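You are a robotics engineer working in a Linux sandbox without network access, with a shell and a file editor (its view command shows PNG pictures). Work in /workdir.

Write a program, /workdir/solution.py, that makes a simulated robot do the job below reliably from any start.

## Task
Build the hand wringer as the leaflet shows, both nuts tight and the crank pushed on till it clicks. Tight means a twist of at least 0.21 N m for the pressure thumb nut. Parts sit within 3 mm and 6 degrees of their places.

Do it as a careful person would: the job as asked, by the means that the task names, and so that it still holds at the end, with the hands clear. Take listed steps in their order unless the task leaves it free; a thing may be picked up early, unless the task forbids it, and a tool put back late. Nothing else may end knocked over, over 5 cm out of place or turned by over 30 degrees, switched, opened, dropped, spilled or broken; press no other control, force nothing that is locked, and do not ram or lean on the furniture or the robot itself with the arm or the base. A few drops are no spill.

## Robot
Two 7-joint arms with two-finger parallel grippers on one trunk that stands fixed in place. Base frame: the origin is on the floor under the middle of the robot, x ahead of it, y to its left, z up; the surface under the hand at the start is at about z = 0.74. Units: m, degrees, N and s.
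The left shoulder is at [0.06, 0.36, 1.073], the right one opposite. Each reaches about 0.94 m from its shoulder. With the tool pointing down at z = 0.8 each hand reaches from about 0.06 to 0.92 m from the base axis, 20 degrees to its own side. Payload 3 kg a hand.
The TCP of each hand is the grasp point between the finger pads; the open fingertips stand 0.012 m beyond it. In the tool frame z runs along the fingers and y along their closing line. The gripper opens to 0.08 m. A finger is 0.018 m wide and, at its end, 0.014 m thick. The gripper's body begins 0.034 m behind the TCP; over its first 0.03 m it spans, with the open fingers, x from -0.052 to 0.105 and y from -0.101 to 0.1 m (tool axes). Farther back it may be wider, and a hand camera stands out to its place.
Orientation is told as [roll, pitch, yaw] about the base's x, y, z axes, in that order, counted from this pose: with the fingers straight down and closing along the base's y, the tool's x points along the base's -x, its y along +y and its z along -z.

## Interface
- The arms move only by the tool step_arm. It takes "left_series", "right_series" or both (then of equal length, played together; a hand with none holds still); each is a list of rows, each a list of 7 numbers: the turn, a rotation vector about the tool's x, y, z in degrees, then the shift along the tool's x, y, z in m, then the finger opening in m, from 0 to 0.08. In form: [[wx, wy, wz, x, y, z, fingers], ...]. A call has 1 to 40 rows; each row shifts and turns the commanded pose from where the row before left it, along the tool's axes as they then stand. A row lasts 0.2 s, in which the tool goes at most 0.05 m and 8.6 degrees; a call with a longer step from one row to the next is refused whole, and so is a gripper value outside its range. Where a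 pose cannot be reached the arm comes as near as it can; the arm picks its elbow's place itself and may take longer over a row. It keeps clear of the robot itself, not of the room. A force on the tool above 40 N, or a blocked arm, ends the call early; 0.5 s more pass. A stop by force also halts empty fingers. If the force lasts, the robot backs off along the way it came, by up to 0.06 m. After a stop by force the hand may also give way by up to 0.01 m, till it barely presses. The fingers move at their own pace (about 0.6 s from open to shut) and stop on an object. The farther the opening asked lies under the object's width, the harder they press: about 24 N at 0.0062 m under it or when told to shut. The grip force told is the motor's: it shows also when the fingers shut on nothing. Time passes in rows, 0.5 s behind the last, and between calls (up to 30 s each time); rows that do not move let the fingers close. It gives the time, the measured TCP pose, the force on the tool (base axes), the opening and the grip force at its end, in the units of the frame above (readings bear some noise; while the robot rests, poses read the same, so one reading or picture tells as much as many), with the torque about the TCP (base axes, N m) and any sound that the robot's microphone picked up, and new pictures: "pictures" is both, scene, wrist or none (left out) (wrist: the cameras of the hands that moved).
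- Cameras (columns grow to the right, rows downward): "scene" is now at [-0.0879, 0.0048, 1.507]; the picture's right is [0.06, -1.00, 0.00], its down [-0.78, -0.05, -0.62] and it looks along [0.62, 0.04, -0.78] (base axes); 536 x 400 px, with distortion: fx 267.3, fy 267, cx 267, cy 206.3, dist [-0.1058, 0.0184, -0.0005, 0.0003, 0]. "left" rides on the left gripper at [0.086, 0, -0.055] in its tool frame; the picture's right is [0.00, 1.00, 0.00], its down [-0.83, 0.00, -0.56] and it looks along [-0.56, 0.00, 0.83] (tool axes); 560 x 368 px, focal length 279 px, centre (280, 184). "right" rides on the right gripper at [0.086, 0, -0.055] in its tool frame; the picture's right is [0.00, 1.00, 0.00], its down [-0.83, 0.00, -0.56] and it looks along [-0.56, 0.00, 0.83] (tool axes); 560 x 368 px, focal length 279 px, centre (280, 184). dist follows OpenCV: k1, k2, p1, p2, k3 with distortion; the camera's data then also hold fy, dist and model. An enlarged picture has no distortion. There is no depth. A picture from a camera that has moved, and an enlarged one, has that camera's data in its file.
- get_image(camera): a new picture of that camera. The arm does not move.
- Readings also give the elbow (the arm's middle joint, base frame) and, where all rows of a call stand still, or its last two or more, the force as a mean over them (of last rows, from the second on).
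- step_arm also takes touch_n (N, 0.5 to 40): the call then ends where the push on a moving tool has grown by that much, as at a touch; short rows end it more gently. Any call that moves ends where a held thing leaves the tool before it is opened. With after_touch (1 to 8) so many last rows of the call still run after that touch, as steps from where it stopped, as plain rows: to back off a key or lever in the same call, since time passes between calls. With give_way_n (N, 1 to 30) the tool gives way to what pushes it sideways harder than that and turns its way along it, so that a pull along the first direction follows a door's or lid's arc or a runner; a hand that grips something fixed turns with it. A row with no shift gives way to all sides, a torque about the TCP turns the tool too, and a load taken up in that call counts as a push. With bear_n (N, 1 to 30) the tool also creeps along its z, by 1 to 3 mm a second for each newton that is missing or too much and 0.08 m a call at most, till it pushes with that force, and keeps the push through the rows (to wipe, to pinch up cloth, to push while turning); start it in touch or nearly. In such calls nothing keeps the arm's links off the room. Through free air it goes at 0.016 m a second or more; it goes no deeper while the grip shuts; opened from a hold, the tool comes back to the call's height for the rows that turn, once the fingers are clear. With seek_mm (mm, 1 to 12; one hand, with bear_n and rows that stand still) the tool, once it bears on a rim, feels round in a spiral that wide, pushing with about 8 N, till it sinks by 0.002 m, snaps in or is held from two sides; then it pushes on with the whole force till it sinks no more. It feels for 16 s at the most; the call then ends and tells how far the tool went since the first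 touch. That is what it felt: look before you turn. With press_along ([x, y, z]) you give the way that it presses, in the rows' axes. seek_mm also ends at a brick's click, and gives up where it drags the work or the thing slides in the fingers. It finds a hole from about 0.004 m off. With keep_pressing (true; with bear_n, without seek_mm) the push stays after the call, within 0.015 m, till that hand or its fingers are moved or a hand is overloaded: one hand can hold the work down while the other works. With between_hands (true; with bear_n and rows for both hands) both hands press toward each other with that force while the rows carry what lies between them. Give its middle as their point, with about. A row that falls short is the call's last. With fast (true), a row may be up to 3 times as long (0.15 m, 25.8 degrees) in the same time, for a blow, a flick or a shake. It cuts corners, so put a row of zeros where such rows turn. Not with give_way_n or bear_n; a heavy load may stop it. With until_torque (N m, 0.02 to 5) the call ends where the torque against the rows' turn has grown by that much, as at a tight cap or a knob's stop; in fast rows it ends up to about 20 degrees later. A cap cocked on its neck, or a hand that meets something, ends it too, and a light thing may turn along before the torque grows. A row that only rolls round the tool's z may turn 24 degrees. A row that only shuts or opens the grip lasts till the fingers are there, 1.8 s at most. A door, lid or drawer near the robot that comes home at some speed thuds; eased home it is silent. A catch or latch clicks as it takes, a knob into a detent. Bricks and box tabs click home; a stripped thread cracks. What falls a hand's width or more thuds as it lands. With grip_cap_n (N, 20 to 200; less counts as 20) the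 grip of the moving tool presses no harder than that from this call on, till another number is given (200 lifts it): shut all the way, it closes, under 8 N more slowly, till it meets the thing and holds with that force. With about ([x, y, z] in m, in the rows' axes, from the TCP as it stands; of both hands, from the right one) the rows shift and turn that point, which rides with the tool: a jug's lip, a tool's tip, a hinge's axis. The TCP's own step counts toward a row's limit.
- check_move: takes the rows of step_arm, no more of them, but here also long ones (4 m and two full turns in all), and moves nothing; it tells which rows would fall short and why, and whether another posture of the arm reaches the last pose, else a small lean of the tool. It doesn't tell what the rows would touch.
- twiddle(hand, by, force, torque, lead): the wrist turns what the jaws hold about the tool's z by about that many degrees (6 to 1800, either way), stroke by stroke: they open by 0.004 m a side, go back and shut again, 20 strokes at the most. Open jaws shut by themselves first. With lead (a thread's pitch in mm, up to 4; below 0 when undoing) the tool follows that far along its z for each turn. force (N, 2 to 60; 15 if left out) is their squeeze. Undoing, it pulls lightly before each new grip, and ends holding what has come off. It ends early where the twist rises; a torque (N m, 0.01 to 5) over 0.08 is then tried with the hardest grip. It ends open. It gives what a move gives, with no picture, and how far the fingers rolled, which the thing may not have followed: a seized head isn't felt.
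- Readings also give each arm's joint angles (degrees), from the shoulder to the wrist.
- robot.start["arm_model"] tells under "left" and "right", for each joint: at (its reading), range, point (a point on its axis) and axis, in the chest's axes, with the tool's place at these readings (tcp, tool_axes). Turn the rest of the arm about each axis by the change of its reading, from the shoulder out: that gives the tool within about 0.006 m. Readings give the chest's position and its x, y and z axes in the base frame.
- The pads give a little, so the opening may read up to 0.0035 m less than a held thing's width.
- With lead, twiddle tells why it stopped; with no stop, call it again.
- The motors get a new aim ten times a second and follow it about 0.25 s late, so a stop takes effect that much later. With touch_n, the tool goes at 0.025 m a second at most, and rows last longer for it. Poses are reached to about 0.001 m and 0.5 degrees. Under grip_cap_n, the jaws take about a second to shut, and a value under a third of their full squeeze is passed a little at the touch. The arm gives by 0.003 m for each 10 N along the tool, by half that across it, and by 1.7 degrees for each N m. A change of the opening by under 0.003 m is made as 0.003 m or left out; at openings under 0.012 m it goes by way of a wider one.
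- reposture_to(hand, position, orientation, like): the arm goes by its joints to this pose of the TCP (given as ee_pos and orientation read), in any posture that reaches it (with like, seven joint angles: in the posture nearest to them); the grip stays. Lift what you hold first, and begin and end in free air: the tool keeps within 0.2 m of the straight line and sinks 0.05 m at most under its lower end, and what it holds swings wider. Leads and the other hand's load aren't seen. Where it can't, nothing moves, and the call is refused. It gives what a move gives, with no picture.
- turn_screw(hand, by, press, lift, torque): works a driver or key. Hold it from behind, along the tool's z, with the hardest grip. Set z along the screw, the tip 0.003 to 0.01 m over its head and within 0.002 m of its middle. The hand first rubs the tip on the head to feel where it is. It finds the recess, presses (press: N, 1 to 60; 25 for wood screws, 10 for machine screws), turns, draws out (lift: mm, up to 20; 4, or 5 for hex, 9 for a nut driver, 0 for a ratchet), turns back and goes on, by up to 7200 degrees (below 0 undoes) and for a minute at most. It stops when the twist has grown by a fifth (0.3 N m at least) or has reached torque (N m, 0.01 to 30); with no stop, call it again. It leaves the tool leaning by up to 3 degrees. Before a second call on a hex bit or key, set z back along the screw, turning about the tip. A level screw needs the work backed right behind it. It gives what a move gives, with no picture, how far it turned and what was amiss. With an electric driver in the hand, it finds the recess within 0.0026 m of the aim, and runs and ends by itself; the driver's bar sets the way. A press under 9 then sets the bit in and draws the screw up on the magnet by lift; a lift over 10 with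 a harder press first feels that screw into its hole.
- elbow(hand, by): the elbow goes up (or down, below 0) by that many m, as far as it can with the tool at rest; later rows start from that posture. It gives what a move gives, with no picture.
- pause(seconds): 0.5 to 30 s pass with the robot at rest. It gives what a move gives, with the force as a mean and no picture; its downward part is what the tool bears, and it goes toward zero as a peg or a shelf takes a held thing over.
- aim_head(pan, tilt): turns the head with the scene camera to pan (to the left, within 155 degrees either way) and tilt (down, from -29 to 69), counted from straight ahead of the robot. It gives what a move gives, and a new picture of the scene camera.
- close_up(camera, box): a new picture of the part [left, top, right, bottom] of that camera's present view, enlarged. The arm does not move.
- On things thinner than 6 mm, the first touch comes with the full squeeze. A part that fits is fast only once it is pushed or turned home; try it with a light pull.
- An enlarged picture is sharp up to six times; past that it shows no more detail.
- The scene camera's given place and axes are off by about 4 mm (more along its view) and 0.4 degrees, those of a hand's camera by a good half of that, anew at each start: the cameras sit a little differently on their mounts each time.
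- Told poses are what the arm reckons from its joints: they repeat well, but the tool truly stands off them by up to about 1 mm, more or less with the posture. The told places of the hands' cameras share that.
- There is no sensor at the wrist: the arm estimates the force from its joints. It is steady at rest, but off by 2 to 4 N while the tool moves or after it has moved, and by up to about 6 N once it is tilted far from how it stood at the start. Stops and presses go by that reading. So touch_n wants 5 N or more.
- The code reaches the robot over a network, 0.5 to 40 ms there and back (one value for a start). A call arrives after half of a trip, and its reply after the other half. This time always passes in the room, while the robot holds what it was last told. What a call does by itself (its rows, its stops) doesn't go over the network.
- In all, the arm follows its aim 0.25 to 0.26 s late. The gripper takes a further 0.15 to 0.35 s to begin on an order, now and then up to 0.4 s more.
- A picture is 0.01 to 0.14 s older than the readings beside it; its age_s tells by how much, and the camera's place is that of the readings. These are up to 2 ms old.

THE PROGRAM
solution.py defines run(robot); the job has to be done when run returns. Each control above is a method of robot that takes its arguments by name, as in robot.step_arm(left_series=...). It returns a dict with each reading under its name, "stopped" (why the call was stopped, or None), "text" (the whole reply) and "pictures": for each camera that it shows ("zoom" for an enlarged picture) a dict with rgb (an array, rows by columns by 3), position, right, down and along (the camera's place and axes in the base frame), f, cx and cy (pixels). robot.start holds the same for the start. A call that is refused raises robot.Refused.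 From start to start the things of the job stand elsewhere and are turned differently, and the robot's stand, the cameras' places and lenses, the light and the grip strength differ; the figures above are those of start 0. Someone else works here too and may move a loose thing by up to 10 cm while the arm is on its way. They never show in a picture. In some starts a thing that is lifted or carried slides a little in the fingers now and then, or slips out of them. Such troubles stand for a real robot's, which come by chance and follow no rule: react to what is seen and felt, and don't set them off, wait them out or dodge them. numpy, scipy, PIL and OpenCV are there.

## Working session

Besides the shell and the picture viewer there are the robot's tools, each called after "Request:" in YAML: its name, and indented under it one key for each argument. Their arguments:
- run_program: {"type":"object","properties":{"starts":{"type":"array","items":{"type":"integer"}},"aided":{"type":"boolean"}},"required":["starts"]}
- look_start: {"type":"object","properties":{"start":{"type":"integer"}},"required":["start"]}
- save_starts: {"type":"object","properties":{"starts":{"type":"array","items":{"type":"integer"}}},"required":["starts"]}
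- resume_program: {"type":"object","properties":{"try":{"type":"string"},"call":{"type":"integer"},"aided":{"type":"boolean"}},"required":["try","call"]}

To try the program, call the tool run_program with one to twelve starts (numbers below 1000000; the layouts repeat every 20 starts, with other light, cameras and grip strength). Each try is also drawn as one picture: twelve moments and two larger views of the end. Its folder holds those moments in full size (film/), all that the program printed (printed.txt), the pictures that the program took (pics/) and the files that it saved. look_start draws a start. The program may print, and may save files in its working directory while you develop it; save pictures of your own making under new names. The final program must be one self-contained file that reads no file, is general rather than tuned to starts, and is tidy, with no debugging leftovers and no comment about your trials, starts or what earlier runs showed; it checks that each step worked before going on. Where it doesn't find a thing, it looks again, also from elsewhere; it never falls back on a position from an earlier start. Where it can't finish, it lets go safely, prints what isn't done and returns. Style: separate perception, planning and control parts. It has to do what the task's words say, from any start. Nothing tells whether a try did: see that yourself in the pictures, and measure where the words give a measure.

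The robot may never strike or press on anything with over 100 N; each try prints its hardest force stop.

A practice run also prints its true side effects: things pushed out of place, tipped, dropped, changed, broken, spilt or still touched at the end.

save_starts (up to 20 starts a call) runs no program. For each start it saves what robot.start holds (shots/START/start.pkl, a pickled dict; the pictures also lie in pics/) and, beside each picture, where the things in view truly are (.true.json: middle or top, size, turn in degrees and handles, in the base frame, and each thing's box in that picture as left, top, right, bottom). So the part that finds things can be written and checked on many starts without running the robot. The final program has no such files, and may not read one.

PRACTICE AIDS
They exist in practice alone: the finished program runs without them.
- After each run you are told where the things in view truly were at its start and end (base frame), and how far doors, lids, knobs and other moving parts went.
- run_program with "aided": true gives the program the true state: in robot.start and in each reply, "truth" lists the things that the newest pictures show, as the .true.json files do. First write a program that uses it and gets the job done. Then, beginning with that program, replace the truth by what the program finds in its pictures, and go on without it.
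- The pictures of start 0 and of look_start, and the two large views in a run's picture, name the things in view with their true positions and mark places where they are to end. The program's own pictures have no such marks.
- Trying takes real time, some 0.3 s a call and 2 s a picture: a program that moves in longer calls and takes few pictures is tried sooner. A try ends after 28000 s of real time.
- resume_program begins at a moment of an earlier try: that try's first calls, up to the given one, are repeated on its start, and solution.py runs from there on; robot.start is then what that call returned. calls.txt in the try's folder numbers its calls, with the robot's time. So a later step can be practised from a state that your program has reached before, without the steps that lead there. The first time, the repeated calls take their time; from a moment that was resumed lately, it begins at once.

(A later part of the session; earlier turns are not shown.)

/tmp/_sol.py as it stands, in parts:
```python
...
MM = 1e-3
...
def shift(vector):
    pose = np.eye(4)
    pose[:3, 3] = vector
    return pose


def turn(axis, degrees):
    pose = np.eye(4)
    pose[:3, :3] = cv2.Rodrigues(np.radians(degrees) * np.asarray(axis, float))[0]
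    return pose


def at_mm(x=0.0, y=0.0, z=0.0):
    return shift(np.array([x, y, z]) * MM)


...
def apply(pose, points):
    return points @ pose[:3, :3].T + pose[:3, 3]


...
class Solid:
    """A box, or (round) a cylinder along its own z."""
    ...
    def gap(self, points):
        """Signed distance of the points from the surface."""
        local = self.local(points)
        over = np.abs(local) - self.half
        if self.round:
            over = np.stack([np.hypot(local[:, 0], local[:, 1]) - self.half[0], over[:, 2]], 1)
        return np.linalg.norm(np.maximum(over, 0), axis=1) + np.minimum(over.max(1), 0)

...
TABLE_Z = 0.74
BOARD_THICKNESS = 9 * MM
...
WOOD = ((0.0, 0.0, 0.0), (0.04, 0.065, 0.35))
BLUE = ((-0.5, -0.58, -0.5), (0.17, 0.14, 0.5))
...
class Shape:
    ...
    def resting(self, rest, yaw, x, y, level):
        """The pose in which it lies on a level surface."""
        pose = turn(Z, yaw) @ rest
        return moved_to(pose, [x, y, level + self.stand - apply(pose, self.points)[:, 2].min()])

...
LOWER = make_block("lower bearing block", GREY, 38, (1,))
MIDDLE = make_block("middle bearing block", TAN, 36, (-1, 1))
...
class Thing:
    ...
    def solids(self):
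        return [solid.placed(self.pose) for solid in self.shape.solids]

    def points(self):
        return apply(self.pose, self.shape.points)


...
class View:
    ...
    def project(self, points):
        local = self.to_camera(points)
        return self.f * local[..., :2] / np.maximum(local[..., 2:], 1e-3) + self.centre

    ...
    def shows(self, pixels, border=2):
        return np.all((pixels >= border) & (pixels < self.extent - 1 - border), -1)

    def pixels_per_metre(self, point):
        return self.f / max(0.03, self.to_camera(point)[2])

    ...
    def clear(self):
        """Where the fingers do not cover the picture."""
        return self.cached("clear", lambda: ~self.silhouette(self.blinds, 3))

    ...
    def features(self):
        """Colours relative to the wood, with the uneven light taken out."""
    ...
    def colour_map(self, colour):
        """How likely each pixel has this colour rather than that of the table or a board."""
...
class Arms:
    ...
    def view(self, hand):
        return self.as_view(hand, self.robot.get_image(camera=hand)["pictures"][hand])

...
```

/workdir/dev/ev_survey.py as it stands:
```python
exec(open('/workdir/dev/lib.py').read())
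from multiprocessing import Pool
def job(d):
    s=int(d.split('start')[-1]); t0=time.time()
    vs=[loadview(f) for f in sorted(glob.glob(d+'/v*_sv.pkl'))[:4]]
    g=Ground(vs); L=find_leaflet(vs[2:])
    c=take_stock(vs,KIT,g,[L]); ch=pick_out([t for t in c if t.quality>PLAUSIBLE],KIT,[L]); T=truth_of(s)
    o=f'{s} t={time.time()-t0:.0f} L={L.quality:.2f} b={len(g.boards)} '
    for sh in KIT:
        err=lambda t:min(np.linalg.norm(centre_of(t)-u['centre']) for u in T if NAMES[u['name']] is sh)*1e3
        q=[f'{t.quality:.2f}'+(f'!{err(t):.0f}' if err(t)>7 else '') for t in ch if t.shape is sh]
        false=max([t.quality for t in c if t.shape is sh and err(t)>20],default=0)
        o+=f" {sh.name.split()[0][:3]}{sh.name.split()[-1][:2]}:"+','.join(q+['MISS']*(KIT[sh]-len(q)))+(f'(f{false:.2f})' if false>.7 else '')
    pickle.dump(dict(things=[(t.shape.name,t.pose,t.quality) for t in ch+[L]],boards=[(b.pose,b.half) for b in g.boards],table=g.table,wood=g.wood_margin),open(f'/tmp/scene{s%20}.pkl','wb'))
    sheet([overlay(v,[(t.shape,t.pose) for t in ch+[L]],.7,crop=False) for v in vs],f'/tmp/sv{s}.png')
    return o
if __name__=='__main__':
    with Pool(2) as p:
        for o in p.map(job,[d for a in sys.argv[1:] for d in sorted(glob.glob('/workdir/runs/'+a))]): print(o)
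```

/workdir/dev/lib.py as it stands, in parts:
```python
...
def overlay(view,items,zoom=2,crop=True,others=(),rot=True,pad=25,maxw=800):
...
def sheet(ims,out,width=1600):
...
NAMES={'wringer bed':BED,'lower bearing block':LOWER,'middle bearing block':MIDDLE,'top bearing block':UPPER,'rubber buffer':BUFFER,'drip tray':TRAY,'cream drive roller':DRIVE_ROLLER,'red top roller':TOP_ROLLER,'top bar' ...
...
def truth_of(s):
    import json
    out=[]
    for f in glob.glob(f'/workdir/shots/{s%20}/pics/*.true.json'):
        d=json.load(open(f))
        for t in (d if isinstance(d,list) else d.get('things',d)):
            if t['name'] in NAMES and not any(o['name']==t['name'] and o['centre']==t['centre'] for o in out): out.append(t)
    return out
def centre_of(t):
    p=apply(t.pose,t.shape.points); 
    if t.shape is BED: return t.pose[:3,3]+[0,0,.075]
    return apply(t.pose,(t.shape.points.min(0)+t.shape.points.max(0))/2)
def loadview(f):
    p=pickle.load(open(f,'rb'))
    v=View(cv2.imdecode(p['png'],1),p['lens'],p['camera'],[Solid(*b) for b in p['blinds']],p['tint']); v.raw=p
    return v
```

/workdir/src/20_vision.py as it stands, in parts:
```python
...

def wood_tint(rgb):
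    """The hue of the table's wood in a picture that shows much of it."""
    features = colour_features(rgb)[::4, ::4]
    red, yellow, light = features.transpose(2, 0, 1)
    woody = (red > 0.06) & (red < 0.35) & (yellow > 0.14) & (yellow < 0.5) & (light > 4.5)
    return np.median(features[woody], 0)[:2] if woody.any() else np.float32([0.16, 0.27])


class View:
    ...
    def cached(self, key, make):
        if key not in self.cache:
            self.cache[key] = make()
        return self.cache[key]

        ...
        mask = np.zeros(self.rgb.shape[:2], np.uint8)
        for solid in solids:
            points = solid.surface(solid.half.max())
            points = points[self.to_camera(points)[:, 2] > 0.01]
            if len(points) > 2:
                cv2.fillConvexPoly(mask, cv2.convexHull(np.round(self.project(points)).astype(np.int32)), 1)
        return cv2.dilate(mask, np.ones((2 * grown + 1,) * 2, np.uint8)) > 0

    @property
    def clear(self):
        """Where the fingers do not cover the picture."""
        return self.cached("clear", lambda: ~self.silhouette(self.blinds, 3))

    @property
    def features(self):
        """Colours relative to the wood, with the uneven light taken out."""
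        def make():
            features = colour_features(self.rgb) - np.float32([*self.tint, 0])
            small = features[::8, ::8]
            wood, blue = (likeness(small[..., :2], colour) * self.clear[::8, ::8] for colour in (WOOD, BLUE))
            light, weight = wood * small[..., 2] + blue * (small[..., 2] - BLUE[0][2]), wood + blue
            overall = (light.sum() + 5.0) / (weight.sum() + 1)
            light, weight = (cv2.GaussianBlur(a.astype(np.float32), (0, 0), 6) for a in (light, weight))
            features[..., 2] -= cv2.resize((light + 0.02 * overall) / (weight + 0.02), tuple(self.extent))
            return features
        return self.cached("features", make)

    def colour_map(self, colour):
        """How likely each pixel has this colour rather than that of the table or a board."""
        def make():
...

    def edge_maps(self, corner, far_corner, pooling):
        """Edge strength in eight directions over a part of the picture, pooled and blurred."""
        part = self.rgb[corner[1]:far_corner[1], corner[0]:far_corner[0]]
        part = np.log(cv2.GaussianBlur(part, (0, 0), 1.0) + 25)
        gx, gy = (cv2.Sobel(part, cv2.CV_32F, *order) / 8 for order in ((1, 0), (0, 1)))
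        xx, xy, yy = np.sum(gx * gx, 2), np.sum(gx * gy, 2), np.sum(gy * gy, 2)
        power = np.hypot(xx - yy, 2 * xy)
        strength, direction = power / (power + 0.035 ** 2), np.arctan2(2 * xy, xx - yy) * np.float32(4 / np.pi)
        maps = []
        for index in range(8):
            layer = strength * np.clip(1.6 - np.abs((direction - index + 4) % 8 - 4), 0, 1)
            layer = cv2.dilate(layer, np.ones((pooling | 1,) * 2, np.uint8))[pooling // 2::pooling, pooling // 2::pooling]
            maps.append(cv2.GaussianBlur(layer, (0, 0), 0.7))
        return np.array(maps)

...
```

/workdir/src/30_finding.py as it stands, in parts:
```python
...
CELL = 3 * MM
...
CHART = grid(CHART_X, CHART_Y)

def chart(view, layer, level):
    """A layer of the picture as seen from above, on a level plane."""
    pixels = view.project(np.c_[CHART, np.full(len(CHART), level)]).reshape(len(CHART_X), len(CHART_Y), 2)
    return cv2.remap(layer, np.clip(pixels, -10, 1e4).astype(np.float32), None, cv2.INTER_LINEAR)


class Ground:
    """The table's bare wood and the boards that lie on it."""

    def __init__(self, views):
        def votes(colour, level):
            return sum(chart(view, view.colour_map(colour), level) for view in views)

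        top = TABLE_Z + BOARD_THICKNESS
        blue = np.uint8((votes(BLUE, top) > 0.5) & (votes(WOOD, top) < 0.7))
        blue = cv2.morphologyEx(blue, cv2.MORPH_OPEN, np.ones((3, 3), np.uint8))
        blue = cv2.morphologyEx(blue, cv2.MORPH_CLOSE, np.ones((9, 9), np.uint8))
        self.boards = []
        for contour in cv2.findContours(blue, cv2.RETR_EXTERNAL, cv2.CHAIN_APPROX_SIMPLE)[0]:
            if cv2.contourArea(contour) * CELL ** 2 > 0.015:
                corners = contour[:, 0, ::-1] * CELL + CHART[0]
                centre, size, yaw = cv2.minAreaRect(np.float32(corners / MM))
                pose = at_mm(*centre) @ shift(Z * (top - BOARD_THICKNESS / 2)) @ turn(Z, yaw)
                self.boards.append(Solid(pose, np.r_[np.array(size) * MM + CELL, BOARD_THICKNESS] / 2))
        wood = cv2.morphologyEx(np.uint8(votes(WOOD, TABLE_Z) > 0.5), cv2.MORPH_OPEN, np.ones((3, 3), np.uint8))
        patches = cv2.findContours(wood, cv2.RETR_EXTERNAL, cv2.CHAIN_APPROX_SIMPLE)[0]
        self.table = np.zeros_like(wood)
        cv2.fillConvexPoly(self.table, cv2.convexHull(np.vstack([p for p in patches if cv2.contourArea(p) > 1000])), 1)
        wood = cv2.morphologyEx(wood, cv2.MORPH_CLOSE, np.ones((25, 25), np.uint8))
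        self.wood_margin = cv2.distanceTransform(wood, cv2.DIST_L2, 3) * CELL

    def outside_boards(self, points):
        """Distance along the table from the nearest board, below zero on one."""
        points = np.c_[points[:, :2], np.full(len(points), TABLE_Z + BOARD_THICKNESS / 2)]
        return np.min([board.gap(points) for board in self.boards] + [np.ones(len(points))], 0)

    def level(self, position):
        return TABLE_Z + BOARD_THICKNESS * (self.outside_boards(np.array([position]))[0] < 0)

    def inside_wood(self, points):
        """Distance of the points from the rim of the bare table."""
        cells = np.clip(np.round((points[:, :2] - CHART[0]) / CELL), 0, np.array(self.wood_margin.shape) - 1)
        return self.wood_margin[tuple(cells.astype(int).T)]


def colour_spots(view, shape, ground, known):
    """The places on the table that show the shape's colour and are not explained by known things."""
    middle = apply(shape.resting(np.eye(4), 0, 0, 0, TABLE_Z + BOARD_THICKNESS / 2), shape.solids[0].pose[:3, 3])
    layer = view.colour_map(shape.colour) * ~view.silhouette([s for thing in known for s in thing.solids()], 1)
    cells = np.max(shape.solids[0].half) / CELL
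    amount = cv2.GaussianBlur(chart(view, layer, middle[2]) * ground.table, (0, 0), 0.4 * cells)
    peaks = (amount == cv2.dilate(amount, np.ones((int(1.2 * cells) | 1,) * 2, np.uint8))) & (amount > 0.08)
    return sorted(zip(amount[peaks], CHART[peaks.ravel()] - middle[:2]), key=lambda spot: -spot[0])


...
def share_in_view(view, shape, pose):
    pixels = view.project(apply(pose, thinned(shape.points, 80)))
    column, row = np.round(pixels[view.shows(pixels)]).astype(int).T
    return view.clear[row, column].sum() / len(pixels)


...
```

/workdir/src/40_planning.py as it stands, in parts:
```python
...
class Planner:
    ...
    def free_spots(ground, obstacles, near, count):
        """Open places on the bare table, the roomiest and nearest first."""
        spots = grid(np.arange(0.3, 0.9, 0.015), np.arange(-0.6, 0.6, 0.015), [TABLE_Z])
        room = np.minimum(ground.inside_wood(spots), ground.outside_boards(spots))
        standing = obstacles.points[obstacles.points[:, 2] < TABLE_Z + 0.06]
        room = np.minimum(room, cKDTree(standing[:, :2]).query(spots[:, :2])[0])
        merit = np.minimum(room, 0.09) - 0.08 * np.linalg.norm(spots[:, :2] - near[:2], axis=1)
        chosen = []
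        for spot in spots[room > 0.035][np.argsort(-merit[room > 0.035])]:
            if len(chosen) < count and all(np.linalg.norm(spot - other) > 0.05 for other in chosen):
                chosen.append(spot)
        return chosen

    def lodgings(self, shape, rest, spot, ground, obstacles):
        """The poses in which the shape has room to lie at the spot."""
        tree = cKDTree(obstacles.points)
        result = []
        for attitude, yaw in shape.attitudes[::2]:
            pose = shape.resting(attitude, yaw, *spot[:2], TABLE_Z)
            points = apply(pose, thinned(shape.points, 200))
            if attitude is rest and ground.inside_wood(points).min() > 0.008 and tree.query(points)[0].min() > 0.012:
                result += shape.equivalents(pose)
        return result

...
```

View /workdir/start0/pics/000_scene.png

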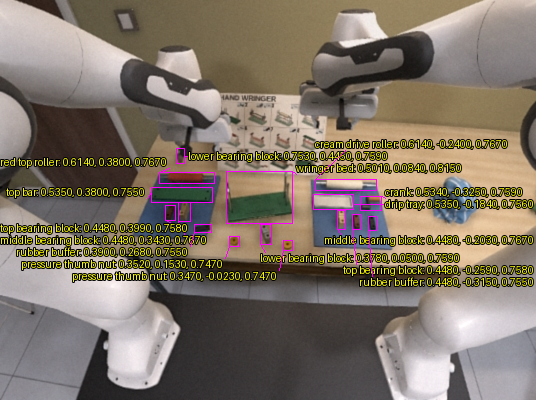

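```bash
cd /workdir && cat > dev/crops.py <<'EOF'
exec(open('/workdir/dev/lib.py').read())
ims=[]
for s in range(20,30):
    vs=[loadview(f) for f in sorted(glob.glob(f'/workdir/runs/011_start{s}/v*_sv.pkl'))[:4]]
    for t in truth_of(s):
        if NAMES[t['name']] in (LOWER,MIDDLE):
            c=np.array(t['centre'])
            best=None
            for v in vs:
                p=v.project(c)
                if v.shows(p,20) and v.clear[int(p[1]),int(p[0])]:
                    sc=v.pixels_per_metre(c)
                    if best is None or sc>best[0]: best=(sc,v,p)
            if best is None: print(s,t['name'],'unseen',c); continue
            sc,v,p=best
            im=cv2.getRectSubPix(v.rgb,(130,130),tuple(map(float,p)))[::-1,::-1,::-1]
            im=np.ascontiguousarray(im.astype(np.uint8)); cv2.putText(im,f'{s}{t["name"][0]}',(2,12),0,.45,(0,255,255),1)
            f=v.features[int(p[1])-4:int(p[1])+5,int(p[0])-4:int(p[0])+5].reshape(-1,3)
            ims.append(cv2.resize(im,None,fx=1.5,fy=1.5,interpolation=cv2.INTER_CUBIC))
sheet(ims,'/tmp/a.png')
EOF
python dev/crops.py
```

```text
(no output)
```

View /tmp/a.png

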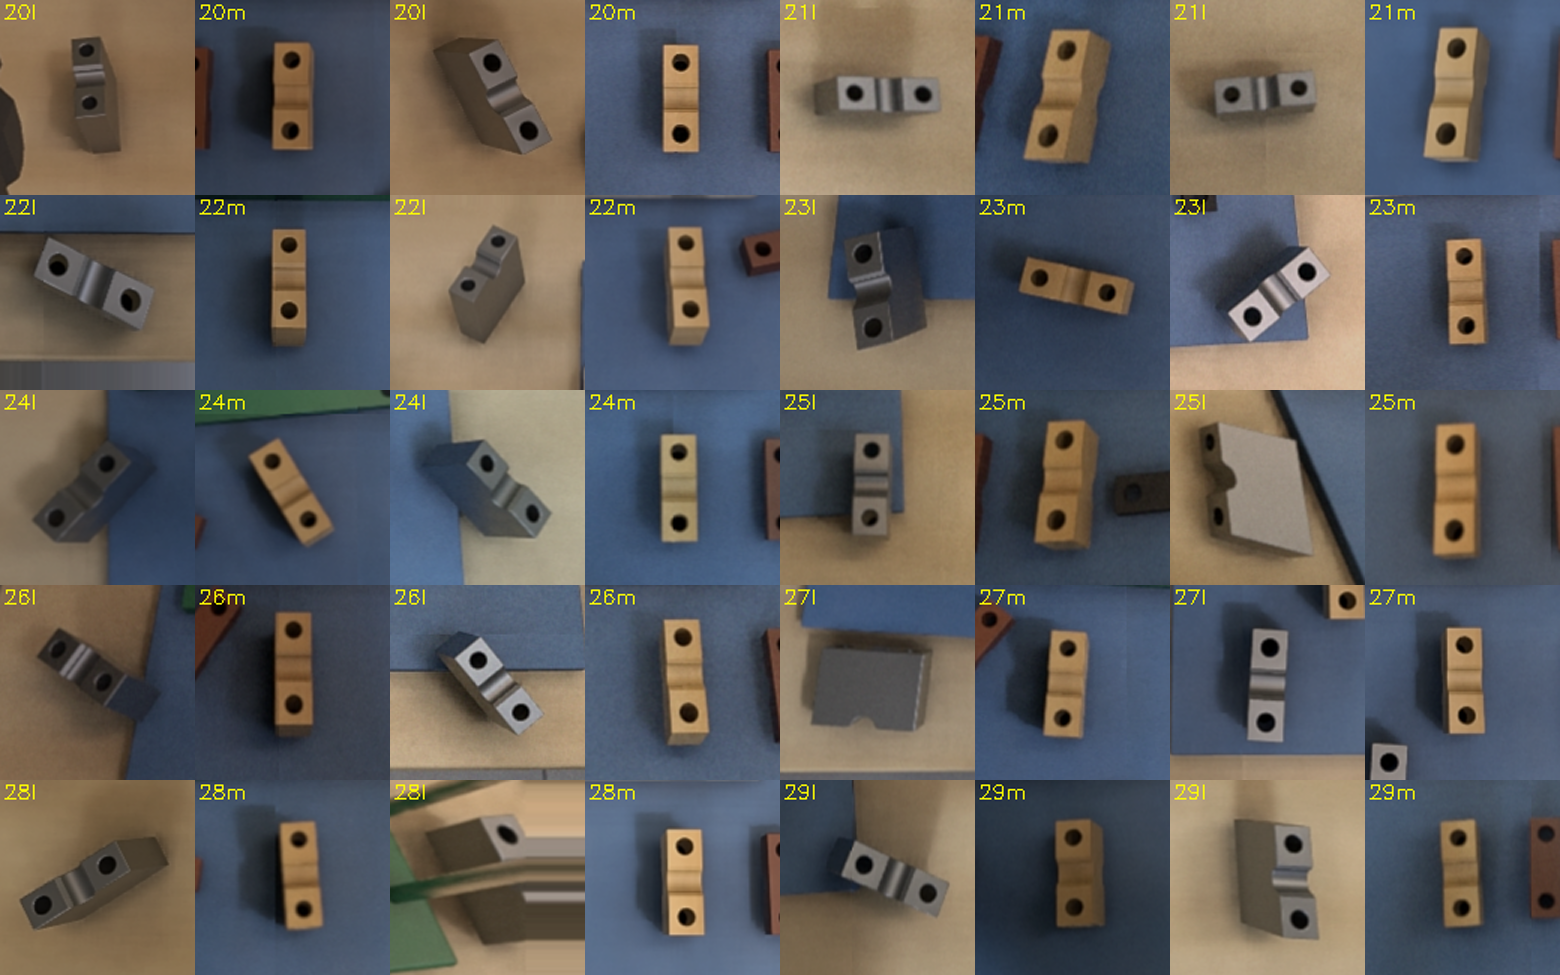

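```bash
cd /workdir && python - <<'EOF'
import re
p='src/20_vision.py'; s=open(p).read()
s=s.replace('''    def edge_maps(self, corner, far_corner, pooling):
        """Edge strength in eight directions over a part of the picture, pooled and blurred."""
        part = self.rgb[corner[1]:far_corner[1], corner[0]:far_corner[0]]
        part = np.log(cv2.GaussianBlur(part, (0, 0), 1.0) + 25)
        gx, gy = (cv2.Sobel(part, cv2.CV_32F, *order) / 8 for order in ((1, 0), (0, 1)))
        xx, xy, yy = np.sum(gx * gx, 2), np.sum(gx * gy, 2), np.sum(gy * gy, 2)
        power = np.hypot(xx - yy, 2 * xy)
''','''    @property
    def detail(self):
        """How much the surroundings of each pixel have edges that run more than one way (0 to 1)."""
        def make():
            xx, xy, yy = (cv2.GaussianBlur(a * self.clear, (0, 0), 10) for a in gradient_products(self.rgb))
            weaker = np.maximum(xx + yy - np.hypot(xx - yy, 2 * xy), 0) / 2
            return weaker / (weaker + 0.025 ** 2)
        return self.cached("detail", make)

    def edge_maps(self, corner, far_corner, pooling):
        """Edge strength in eight directions over a part of the picture, pooled and blurred."""
        xx, xy, yy = gradient_products(self.rgb[corner[1]:far_corner[1], corner[0]:far_corner[0]])
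        power = np.hypot(xx - yy, 2 * xy)
''')
s=s.replace('''def wood_tint(rgb):''','''def gradient_products(rgb):
    logs = np.log(cv2.GaussianBlur(rgb, (0, 0), 1.0) + 25)
    gx, gy = (cv2.Sobel(logs, cv2.CV_32F, *order) / 8 for order in ((1, 0), (0, 1)))
    return np.sum(gx * gx, 2), np.sum(gx * gy, 2), np.sum(gy * gy, 2)


def wood_tint(rgb):''')
open(p,'w').write(s)
p='src/30_finding.py'; s=open(p).read()
s=s.replace('''    cells = np.max(shape.solids[0].half) / CELL
''','''    if shape.size < 0.1:
        layer = layer * (0.1 + view.detail)
    cells = np.max(shape.solids[0].half) / CELL
''').replace("(amount > 0.08)","(amount > 0.03)")
open(p,'w').write(s)
p='dev/ev_survey.py'; s=open(p).read()
s=s.replace("    return o\n","""    ims=[]
    for t in c:
        e=min(np.linalg.norm(centre_of(t)-u['centre']) for u in T if NAMES[u['name']] is t.shape)*1e3
        if e>7 and (t in ch or t.quality>.8):
            for v in [v for v in vs if share_in_view(v,t.shape,t.pose)>.6][:2]:
                im=overlay(v,[(t.shape,t.pose)],1.6,maxw=250); cv2.putText(im,f'{s} {t.shape.name[:5]} {t.quality:.2f}',(2,12),0,.45,(0,255,255),1); ims.append(im)
    return o,ims
""").replace("""        for o in p.map(job,[d for a in sys.argv[1:] for d in sorted(glob.glob('/workdir/runs/'+a))]): print(o)""","""        ims=[]
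        for o,i in p.map(job,[d for a in sys.argv[1:] for d in sorted(glob.glob('/workdir/runs/'+a))]): print(o); ims+=i
        if ims: sheet(ims,'/tmp/a.png')""")
open(p,'w').write(s)
EOF
python dev/ev_survey.py '011_*'
```

```text
20 t=14 L=0.73 b=3  bedbe:0.96 topba:1.17 redro:1.07 thunu:0.90,0.84 cracr:1.10!9 topbl:1.24,1.22 rubbu:1.27,1.17 dritr:1.16 crero:0.99 midbl:1.20,1.19 lowbl:0.95,0.86!263(f0.86)
21 t=17 L=0.93 b=3  bedbe:0.96 topba:1.18 redro:1.08 thunu:1.16,0.97 cracr:1.05!9 topbl:1.18,0.99 rubbu:1.21!8,1.11!8 dritr:1.05 crero:0.84 midbl:1.15,0.90 lowbl:1.03,0.84!585(f0.84)
22 t=13 L=1.01 b=3  bedbe:1.06 topba:1.19 redro:1.04 thunu:1.18,1.16 cracr:1.12 topbl:1.20,1.17 rubbu:1.25,1.18 dritr:1.25 crero:1.03 midbl:1.22,1.08 lowbl:1.04,0.89!463(f0.89)
23 t=21 L=0.72 b=3  bedbe:0.85 topba:1.16 redro:1.08 thunu:1.17,0.89(f0.71) cracr:1.03!13 topbl:1.22,1.21 rubbu:1.24,1.01!7(f0.78) dritr:1.09 crero:0.87 midbl:1.22,1.22 lowbl:1.00!9,0.94(f0.80)
24 t=19 L=0.69 b=3  bedbe:0.89 topba:1.17 redro:1.09 thunu:0.87,0.86 cracr:1.11 topbl:1.22,1.19 rubbu:1.23,0.94(f0.82) dritr:1.12!8 crero:1.04 midbl:1.20,1.17 lowbl:0.91!7,0.77!374(f0.77)
25 t=20 L=0.85 b=3  bedbe:0.88 topba:1.18!7 redro:1.04 thunu:1.04,1.01 cracr:1.00 topbl:1.13!7,1.11 rubbu:1.16!8,1.07 dritr:0.96 crero:0.80 midbl:1.12!7,0.97 lowbl:0.97,0.85!518(f0.85)
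26 t=26 L=0.85 b=3  bedbe:0.89 topba:1.20 redro:0.90 thunu:1.21,0.89(f0.77) cracr:0.99 topbl:1.13,0.95(f1.00) rubbu:0.96,0.87(f0.79) dritr:1.24 crero:0.93 midbl:1.17,0.89 lowbl:0.87!260,0.78!10(f0.87)
27 t=9 L=0.90 b=2  bedbe:1.04 topba:1.18 redro:1.10 thunu:1.16,1.04 cracr:1.12 topbl:1.22,1.14 rubbu:1.22,1.17(f0.83) dritr:1.19 crero:1.07 midbl:1.12,1.09 lowbl:1.23,1.04!7(f0.76)
28 t=14 L=0.70 b=2  bedbe:0.93 topba:1.12 redro:0.97 thunu:0.97,MISS cracr:1.14 topbl:1.18,1.11 rubbu:1.24,1.09(f0.76) dritr:1.19 crero:1.12 midbl:1.18,1.15 lowbl:0.82,0.78!645(f0.78)
29 t=13 L=0.81 b=4  bedbe:0.97 topba:1.16 redro:1.06 thunu:1.20,0.93!7 cracr:1.05!8 topbl:1.21,1.14 rubbu:1.20,1.15 dritr:1.11 crero:0.94 midbl:1.16,1.15 lowbl:1.09!13,0.98(f0.70)
```

View /tmp/a.png

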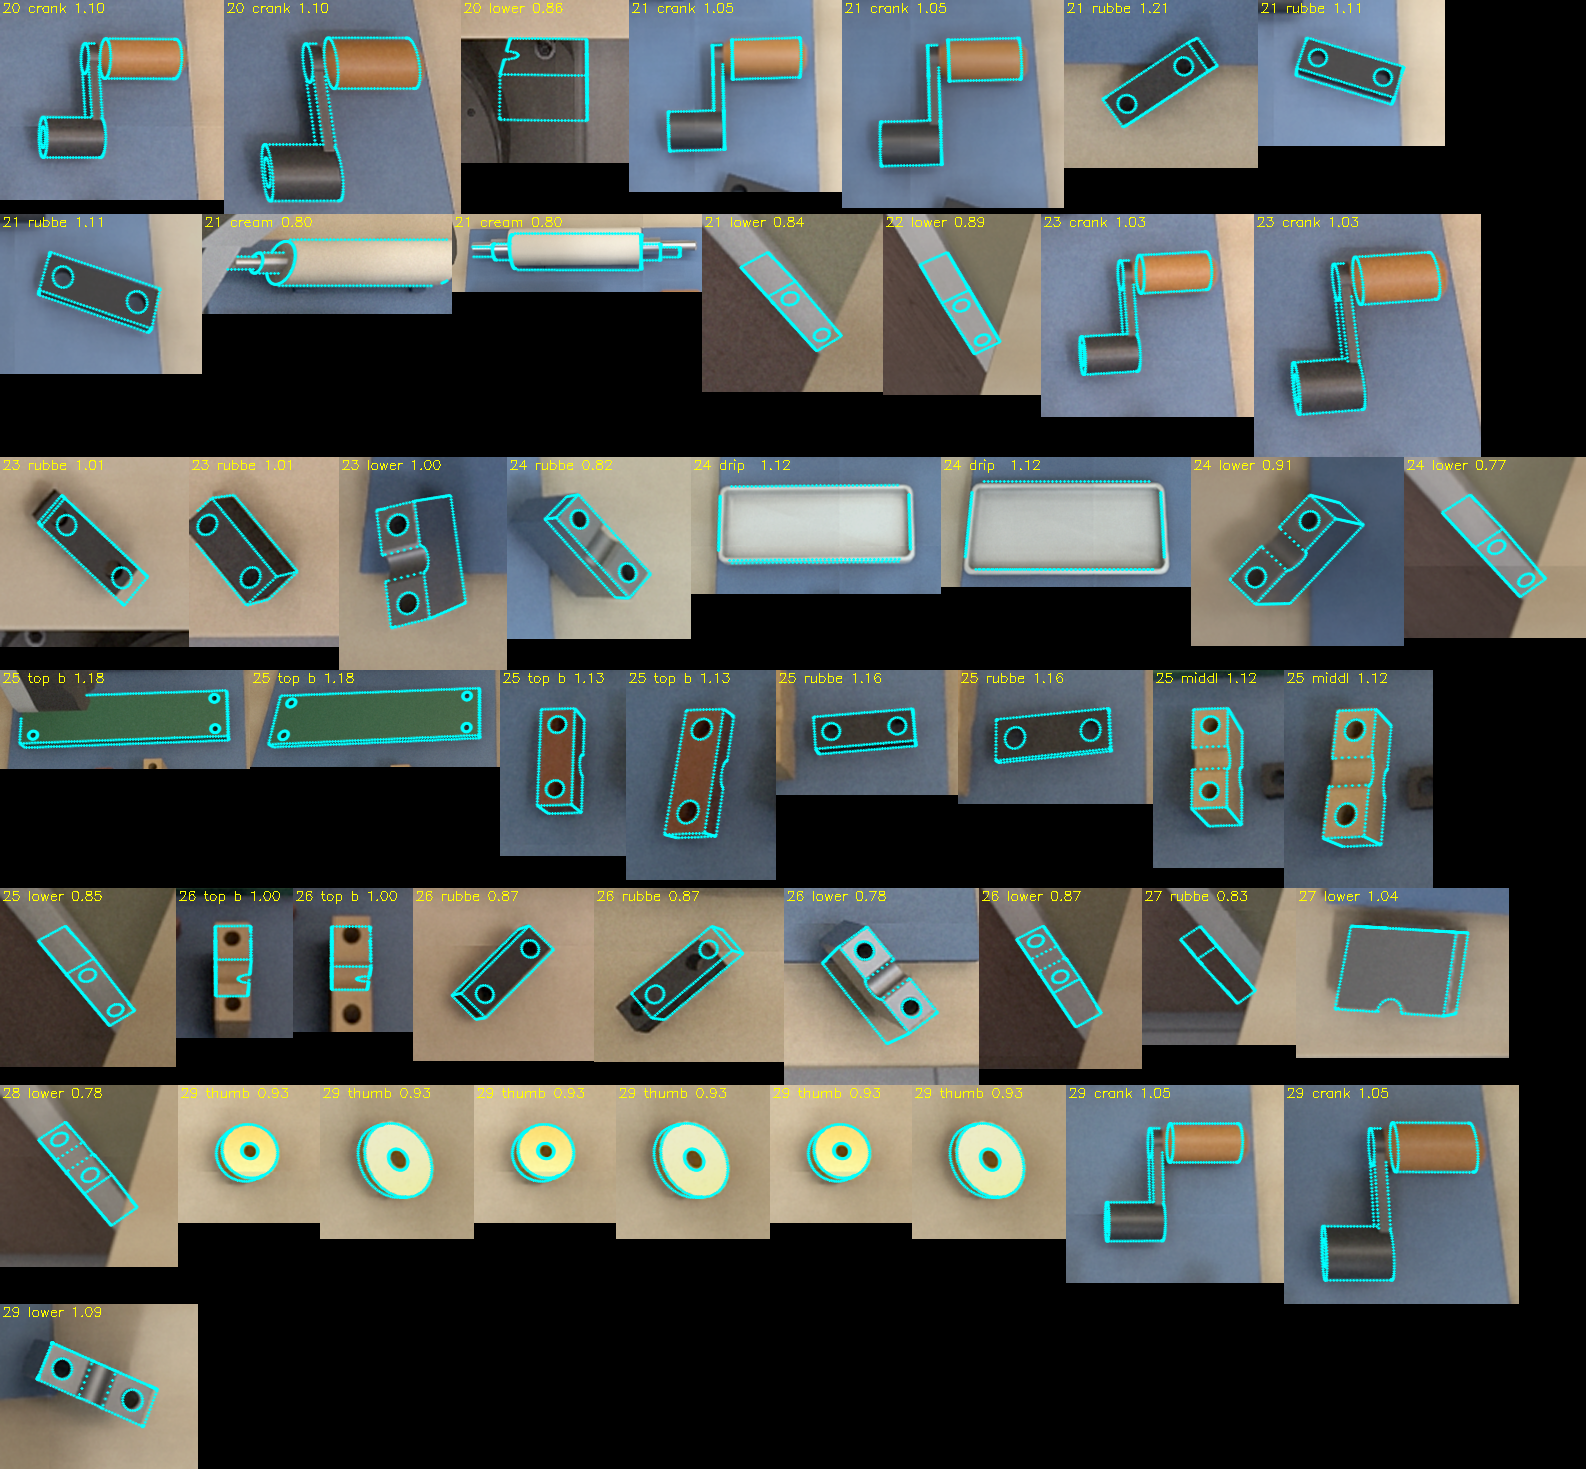

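```bash
cd /workdir && python - <<'EOF'
p='src/30_finding.py'; s=open(p).read()
old=s[s.index("        patches = cv2.findContours(wood"):s.index("        wood = cv2.morphologyEx(wood, cv2.MORPH_CLOSE")]
s=s.replace(old,'''        _, patches, sizes, _ = cv2.connectedComponentsWithStats(cv2.dilate(wood | blue, disc(3)))
        self.table = cv2.morphologyEx(np.uint8(patches == 1 + sizes[1:, -1].argmax()), cv2.MORPH_CLOSE, disc(25))
''')
s=s.replace('''def chart(view''','''def disc(radius):
    return cv2.getStructuringElement(cv2.MORPH_ELLIPSE, (2 * radius + 1,) * 2)


def chart(view''',1)
open(p,'w').write(s)
EOF
cat > dev/showg.py <<'EOF'
exec(open('/workdir/dev/lib.py').read())
ims=[]
for d in [d for a in sys.argv[1:] for d in sorted(glob.glob('/workdir/runs/'+a))]:
    vs=[loadview(f) for f in sorted(glob.glob(d+'/v*_sv.pkl'))[:4]]
    g=Ground(vs)
    cs=[chart(v,v.rgb*v.clear[...,None].astype(np.float32),TABLE_Z+.005) for v in vs]; w=[chart(v,v.clear.astype(np.float32),TABLE_Z+.005) for v in vs]
    im=(sum(cs)/(sum(w)[...,None]+1e-3)).clip(0,255).astype(np.uint8)[...,::-1].copy()
    cv2.drawContours(im,cv2.findContours(g.table,cv2.RETR_LIST,cv2.CHAIN_APPROX_SIMPLE)[0],-1,(0,255,255),1)
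    cv2.drawContours(im,cv2.findContours(np.uint8(g.wood_margin>.02),cv2.RETR_LIST,cv2.CHAIN_APPROX_SIMPLE)[0],-1,(0,255,0),1)
    for b in g.boards:
        c=apply(b.pose,np.array([[-1,-1,0],[-1,1,0],[1,1,0],[1,-1,0]])*b.half)[:,:2]; cv2.polylines(im,[np.int32(((c-CHART[0])/CELL)[:,::-1])],True,(0,0,255))
    im=np.ascontiguousarray(im[::-1,::-1]); cv2.putText(im,d[-2:],(2,14),0,.5,(255,255,255)); ims.append(im)
sheet(ims,'/tmp/a.png')
EOF
python dev/showg.py '011_*'
```

```text
(no output)
```

View /tmp/a.png

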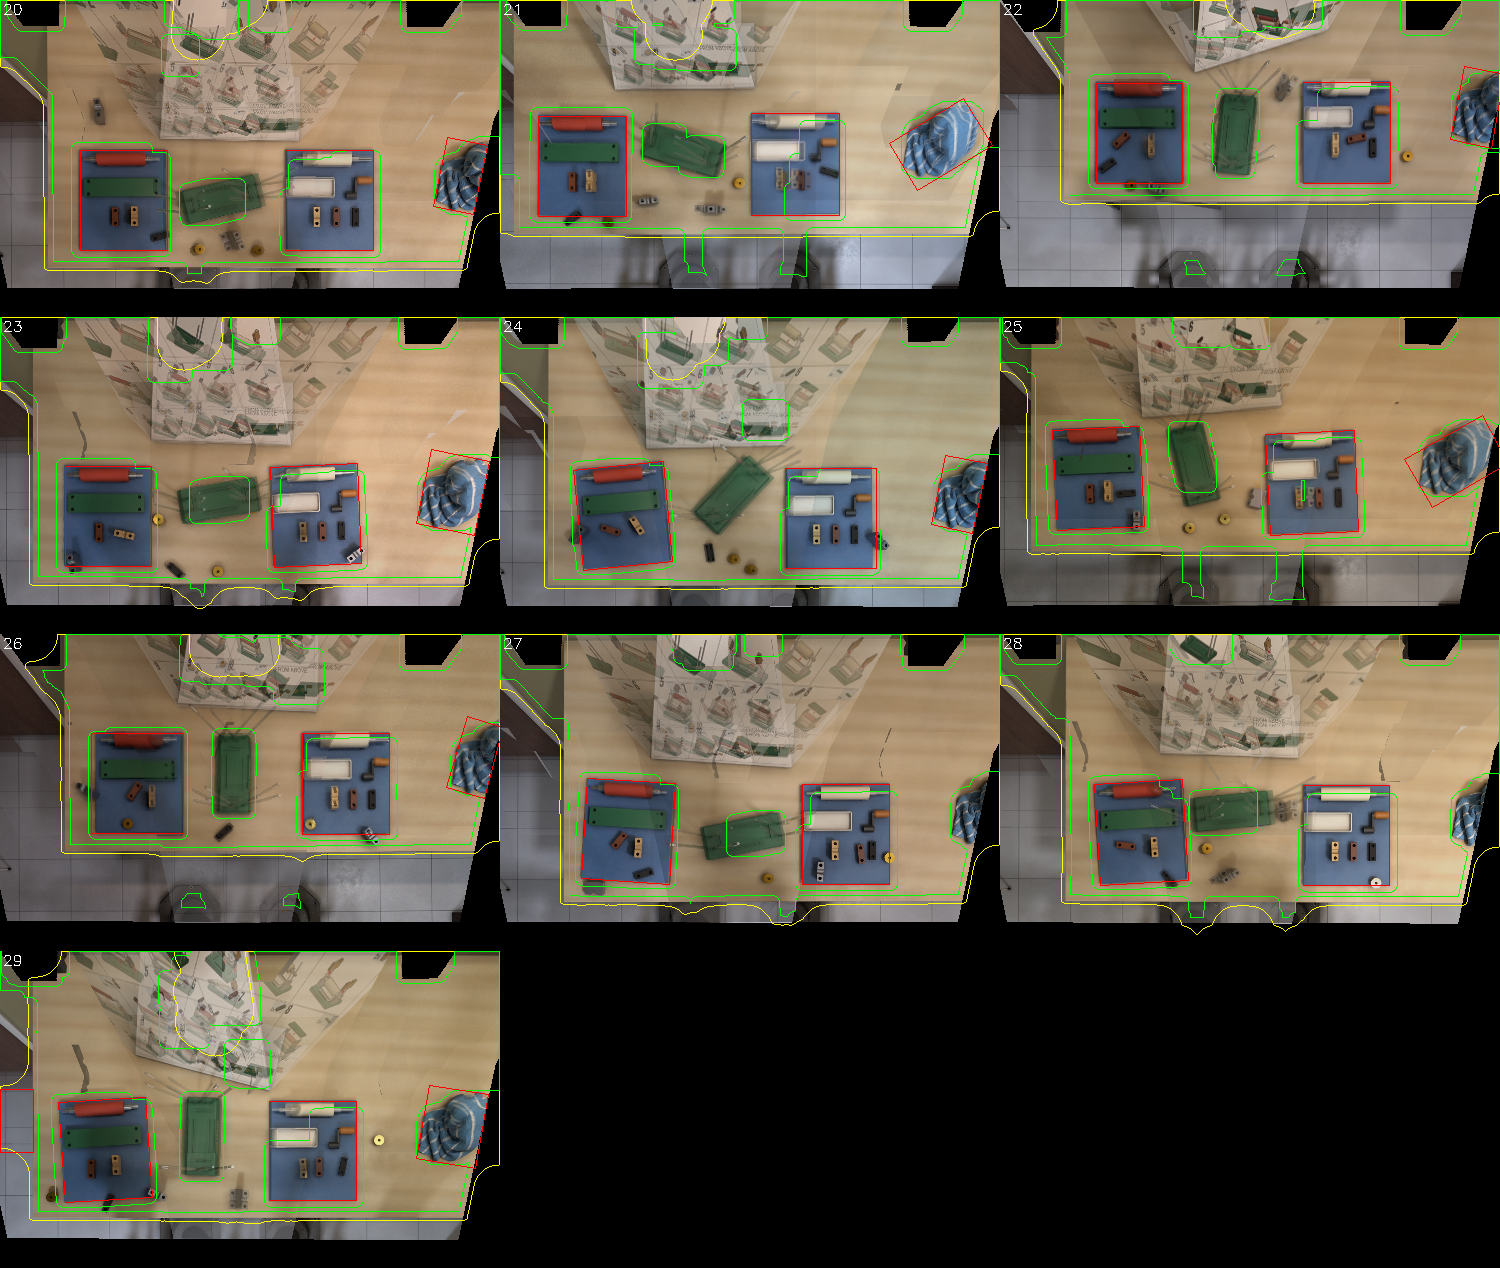

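```bash
cd /workdir && python - <<'EOF'
p='src/30_finding.py'; s=open(p).read()
a=s.index("class Ground:"); b=s.index("def colour_spots")
s=s[:a]+'''class Ground:
    """The table's bare wood and the boards that lie on it."""

    def __init__(self, views):
        top = TABLE_Z + BOARD_THICKNESS
        wood, blue = (sum(chart(view, view.colour_map(colour), level) for view in views) for colour, level in
                      ((WOOD, TABLE_Z), (BLUE, top)))
        wood, blue = (cv2.morphologyEx(np.uint8(mask), cv2.MORPH_OPEN, disc(1))
                      for mask in ((wood > 0.6) & (blue < 0.6), (blue > 0.6) & (wood < 0.7)))
        _, patches, sizes, _ = cv2.connectedComponentsWithStats(cv2.dilate(wood | blue, disc(2)))
        self.table = cv2.morphologyEx(np.uint8(patches == 1 + sizes[1:, -1].argmax()), cv2.MORPH_CLOSE, disc(20))
        self.bare = CELL * self.table * np.maximum(*(cv2.distanceTransform(m, cv2.DIST_L2, 3) for m in (wood, blue)))
        self.boards = []
        outlines = cv2.findContours(cv2.morphologyEx(blue, cv2.MORPH_CLOSE, disc(4)), cv2.RETR_EXTERNAL,
                                    cv2.CHAIN_APPROX_SIMPLE)[0]
        for outline in outlines:
            if cv2.contourArea(outline) * CELL ** 2 > 0.015:
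                centre, size, yaw = cv2.minAreaRect(np.float32((outline[:, 0, ::-1] * CELL + CHART[0]) / MM))
                pose = at_mm(*centre) @ shift(Z * (top - BOARD_THICKNESS / 2)) @ turn(Z, yaw)
                self.boards.append(Solid(pose, np.r_[np.array(size) * MM + CELL, BOARD_THICKNESS] / 2))

    def level(self, position):
        point = np.array([[*position[:2], TABLE_Z + BOARD_THICKNESS / 2]])
        return TABLE_Z + BOARD_THICKNESS * any(board.gap(point)[0] < 0 for board in self.boards)

    def room(self, points):
        """How far round each point the table or a board is bare and level."""
        cells = np.clip(np.round((points[:, :2] - CHART[0]) / CELL), 0, np.array(self.bare.shape) - 1)
        return self.bare[tuple(cells.astype(int).T)]


'''+s[b:]
open(p,'w').write(s)
p='src/40_planning.py'; s=open(p).read()
s=s.replace("room = np.minimum(ground.inside_wood(spots), ground.outside_boards(spots))\n","room = ground.room(spots)\n")
s=s.replace("ground.inside_wood(points)","ground.room(points)").replace("pose = shape.resting(attitude, yaw, *spot[:2], TABLE_Z)","pose = shape.resting(attitude, yaw, *spot[:2], ground.level(spot))")
open(p,'w').write(s)
EOF
sed -i 's/g.wood_margin/g.bare/' dev/showg.py dev/ev_survey.py; python dev/showg.py '011_*' && cp /tmp/a.png /tmp/b.png; python dev/ev_survey.py '011_*'
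```

```text
20 t=13 L=0.73 b=3  bedbe:0.96 topba:1.17 redro:1.07 thunu:0.90,0.84 cracr:1.10!9 topbl:1.24,1.22 rubbu:1.27,1.17 dritr:1.16 crero:0.99 midbl:1.20,1.19 lowbl:0.95,0.77!183(f0.77)
21 t=17 L=0.93 b=3  bedbe:0.96 topba:1.18 redro:1.08 thunu:1.16,0.97 cracr:1.05!9 topbl:1.18,0.99 rubbu:1.21!8,1.11!8 dritr:1.05 crero:0.84 midbl:1.15,0.90 lowbl:1.03,0.84!585(f0.84)
22 t=12 L=1.01 b=3  bedbe:1.06 topba:1.19 redro:1.04 thunu:1.18,1.16 cracr:1.12 topbl:1.20,1.17 rubbu:1.25,1.18 dritr:1.25 crero:1.03 midbl:1.22,1.08 lowbl:1.04,0.88(f0.84)
23 t=22 L=0.72 b=3  bedbe:0.85 topba:1.16 redro:1.08 thunu:1.17,0.89(f0.71) cracr:1.03!13 topbl:1.22,1.21 rubbu:1.24,1.01!7(f0.78) dritr:1.09 crero:0.87 midbl:1.22,1.22 lowbl:1.00!9,0.94(f0.80)
24 t=18 L=0.69 b=3  bedbe:0.89 topba:1.17 redro:1.09 thunu:0.87,0.86 cracr:1.11 topbl:1.22,1.19 rubbu:1.23,0.94(f0.82) dritr:1.12!8 crero:1.04 midbl:1.20,1.17 lowbl:0.91!7,0.78!382(f0.78)
25 t=19 L=0.85 b=3  bedbe:0.88 topba:1.18!7 redro:1.04 thunu:1.04,1.01 cracr:1.00 topbl:1.13!7,1.11 rubbu:1.16!8,1.07 dritr:0.96!7 crero:0.80 midbl:1.12!7,0.97 lowbl:0.97,0.85!518(f0.85)
26 t=26 L=0.85 b=3  bedbe:0.89 topba:1.20 redro:0.90 thunu:1.21,0.89(f0.77) cracr:0.99 topbl:1.13,0.95(f1.00) rubbu:0.96,0.87(f0.74) dritr:1.24 crero:0.93 midbl:1.17,0.89 lowbl:0.85!257,0.78!10(f0.85)
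27 t=8 L=0.90 b=2  bedbe:1.04 topba:1.18 redro:1.10 thunu:1.16,1.04 cracr:1.12 topbl:1.22,1.14 rubbu:1.22,1.17 dritr:1.19 crero:1.07 midbl:1.12,1.09 lowbl:1.23,1.04!7(f0.76)
28 t=15 L=0.70 b=2  bedbe:0.93 topba:1.12 redro:0.97 thunu:0.97,MISS cracr:1.14 topbl:1.18,1.11 rubbu:1.24,1.09(f0.81) dritr:1.19 crero:1.12 midbl:1.18,1.15 lowbl:0.82,0.78!645(f0.78)
29 t=12 L=0.81 b=3  bedbe:0.97 topba:1.16 redro:1.06 thunu:1.20,0.93!7 cracr:1.05!8 topbl:1.21,1.14 rubbu:1.20,1.15 dritr:1.11 crero:0.94 midbl:1.16,1.15 lowbl:1.09!13,0.98(f0.70)
```

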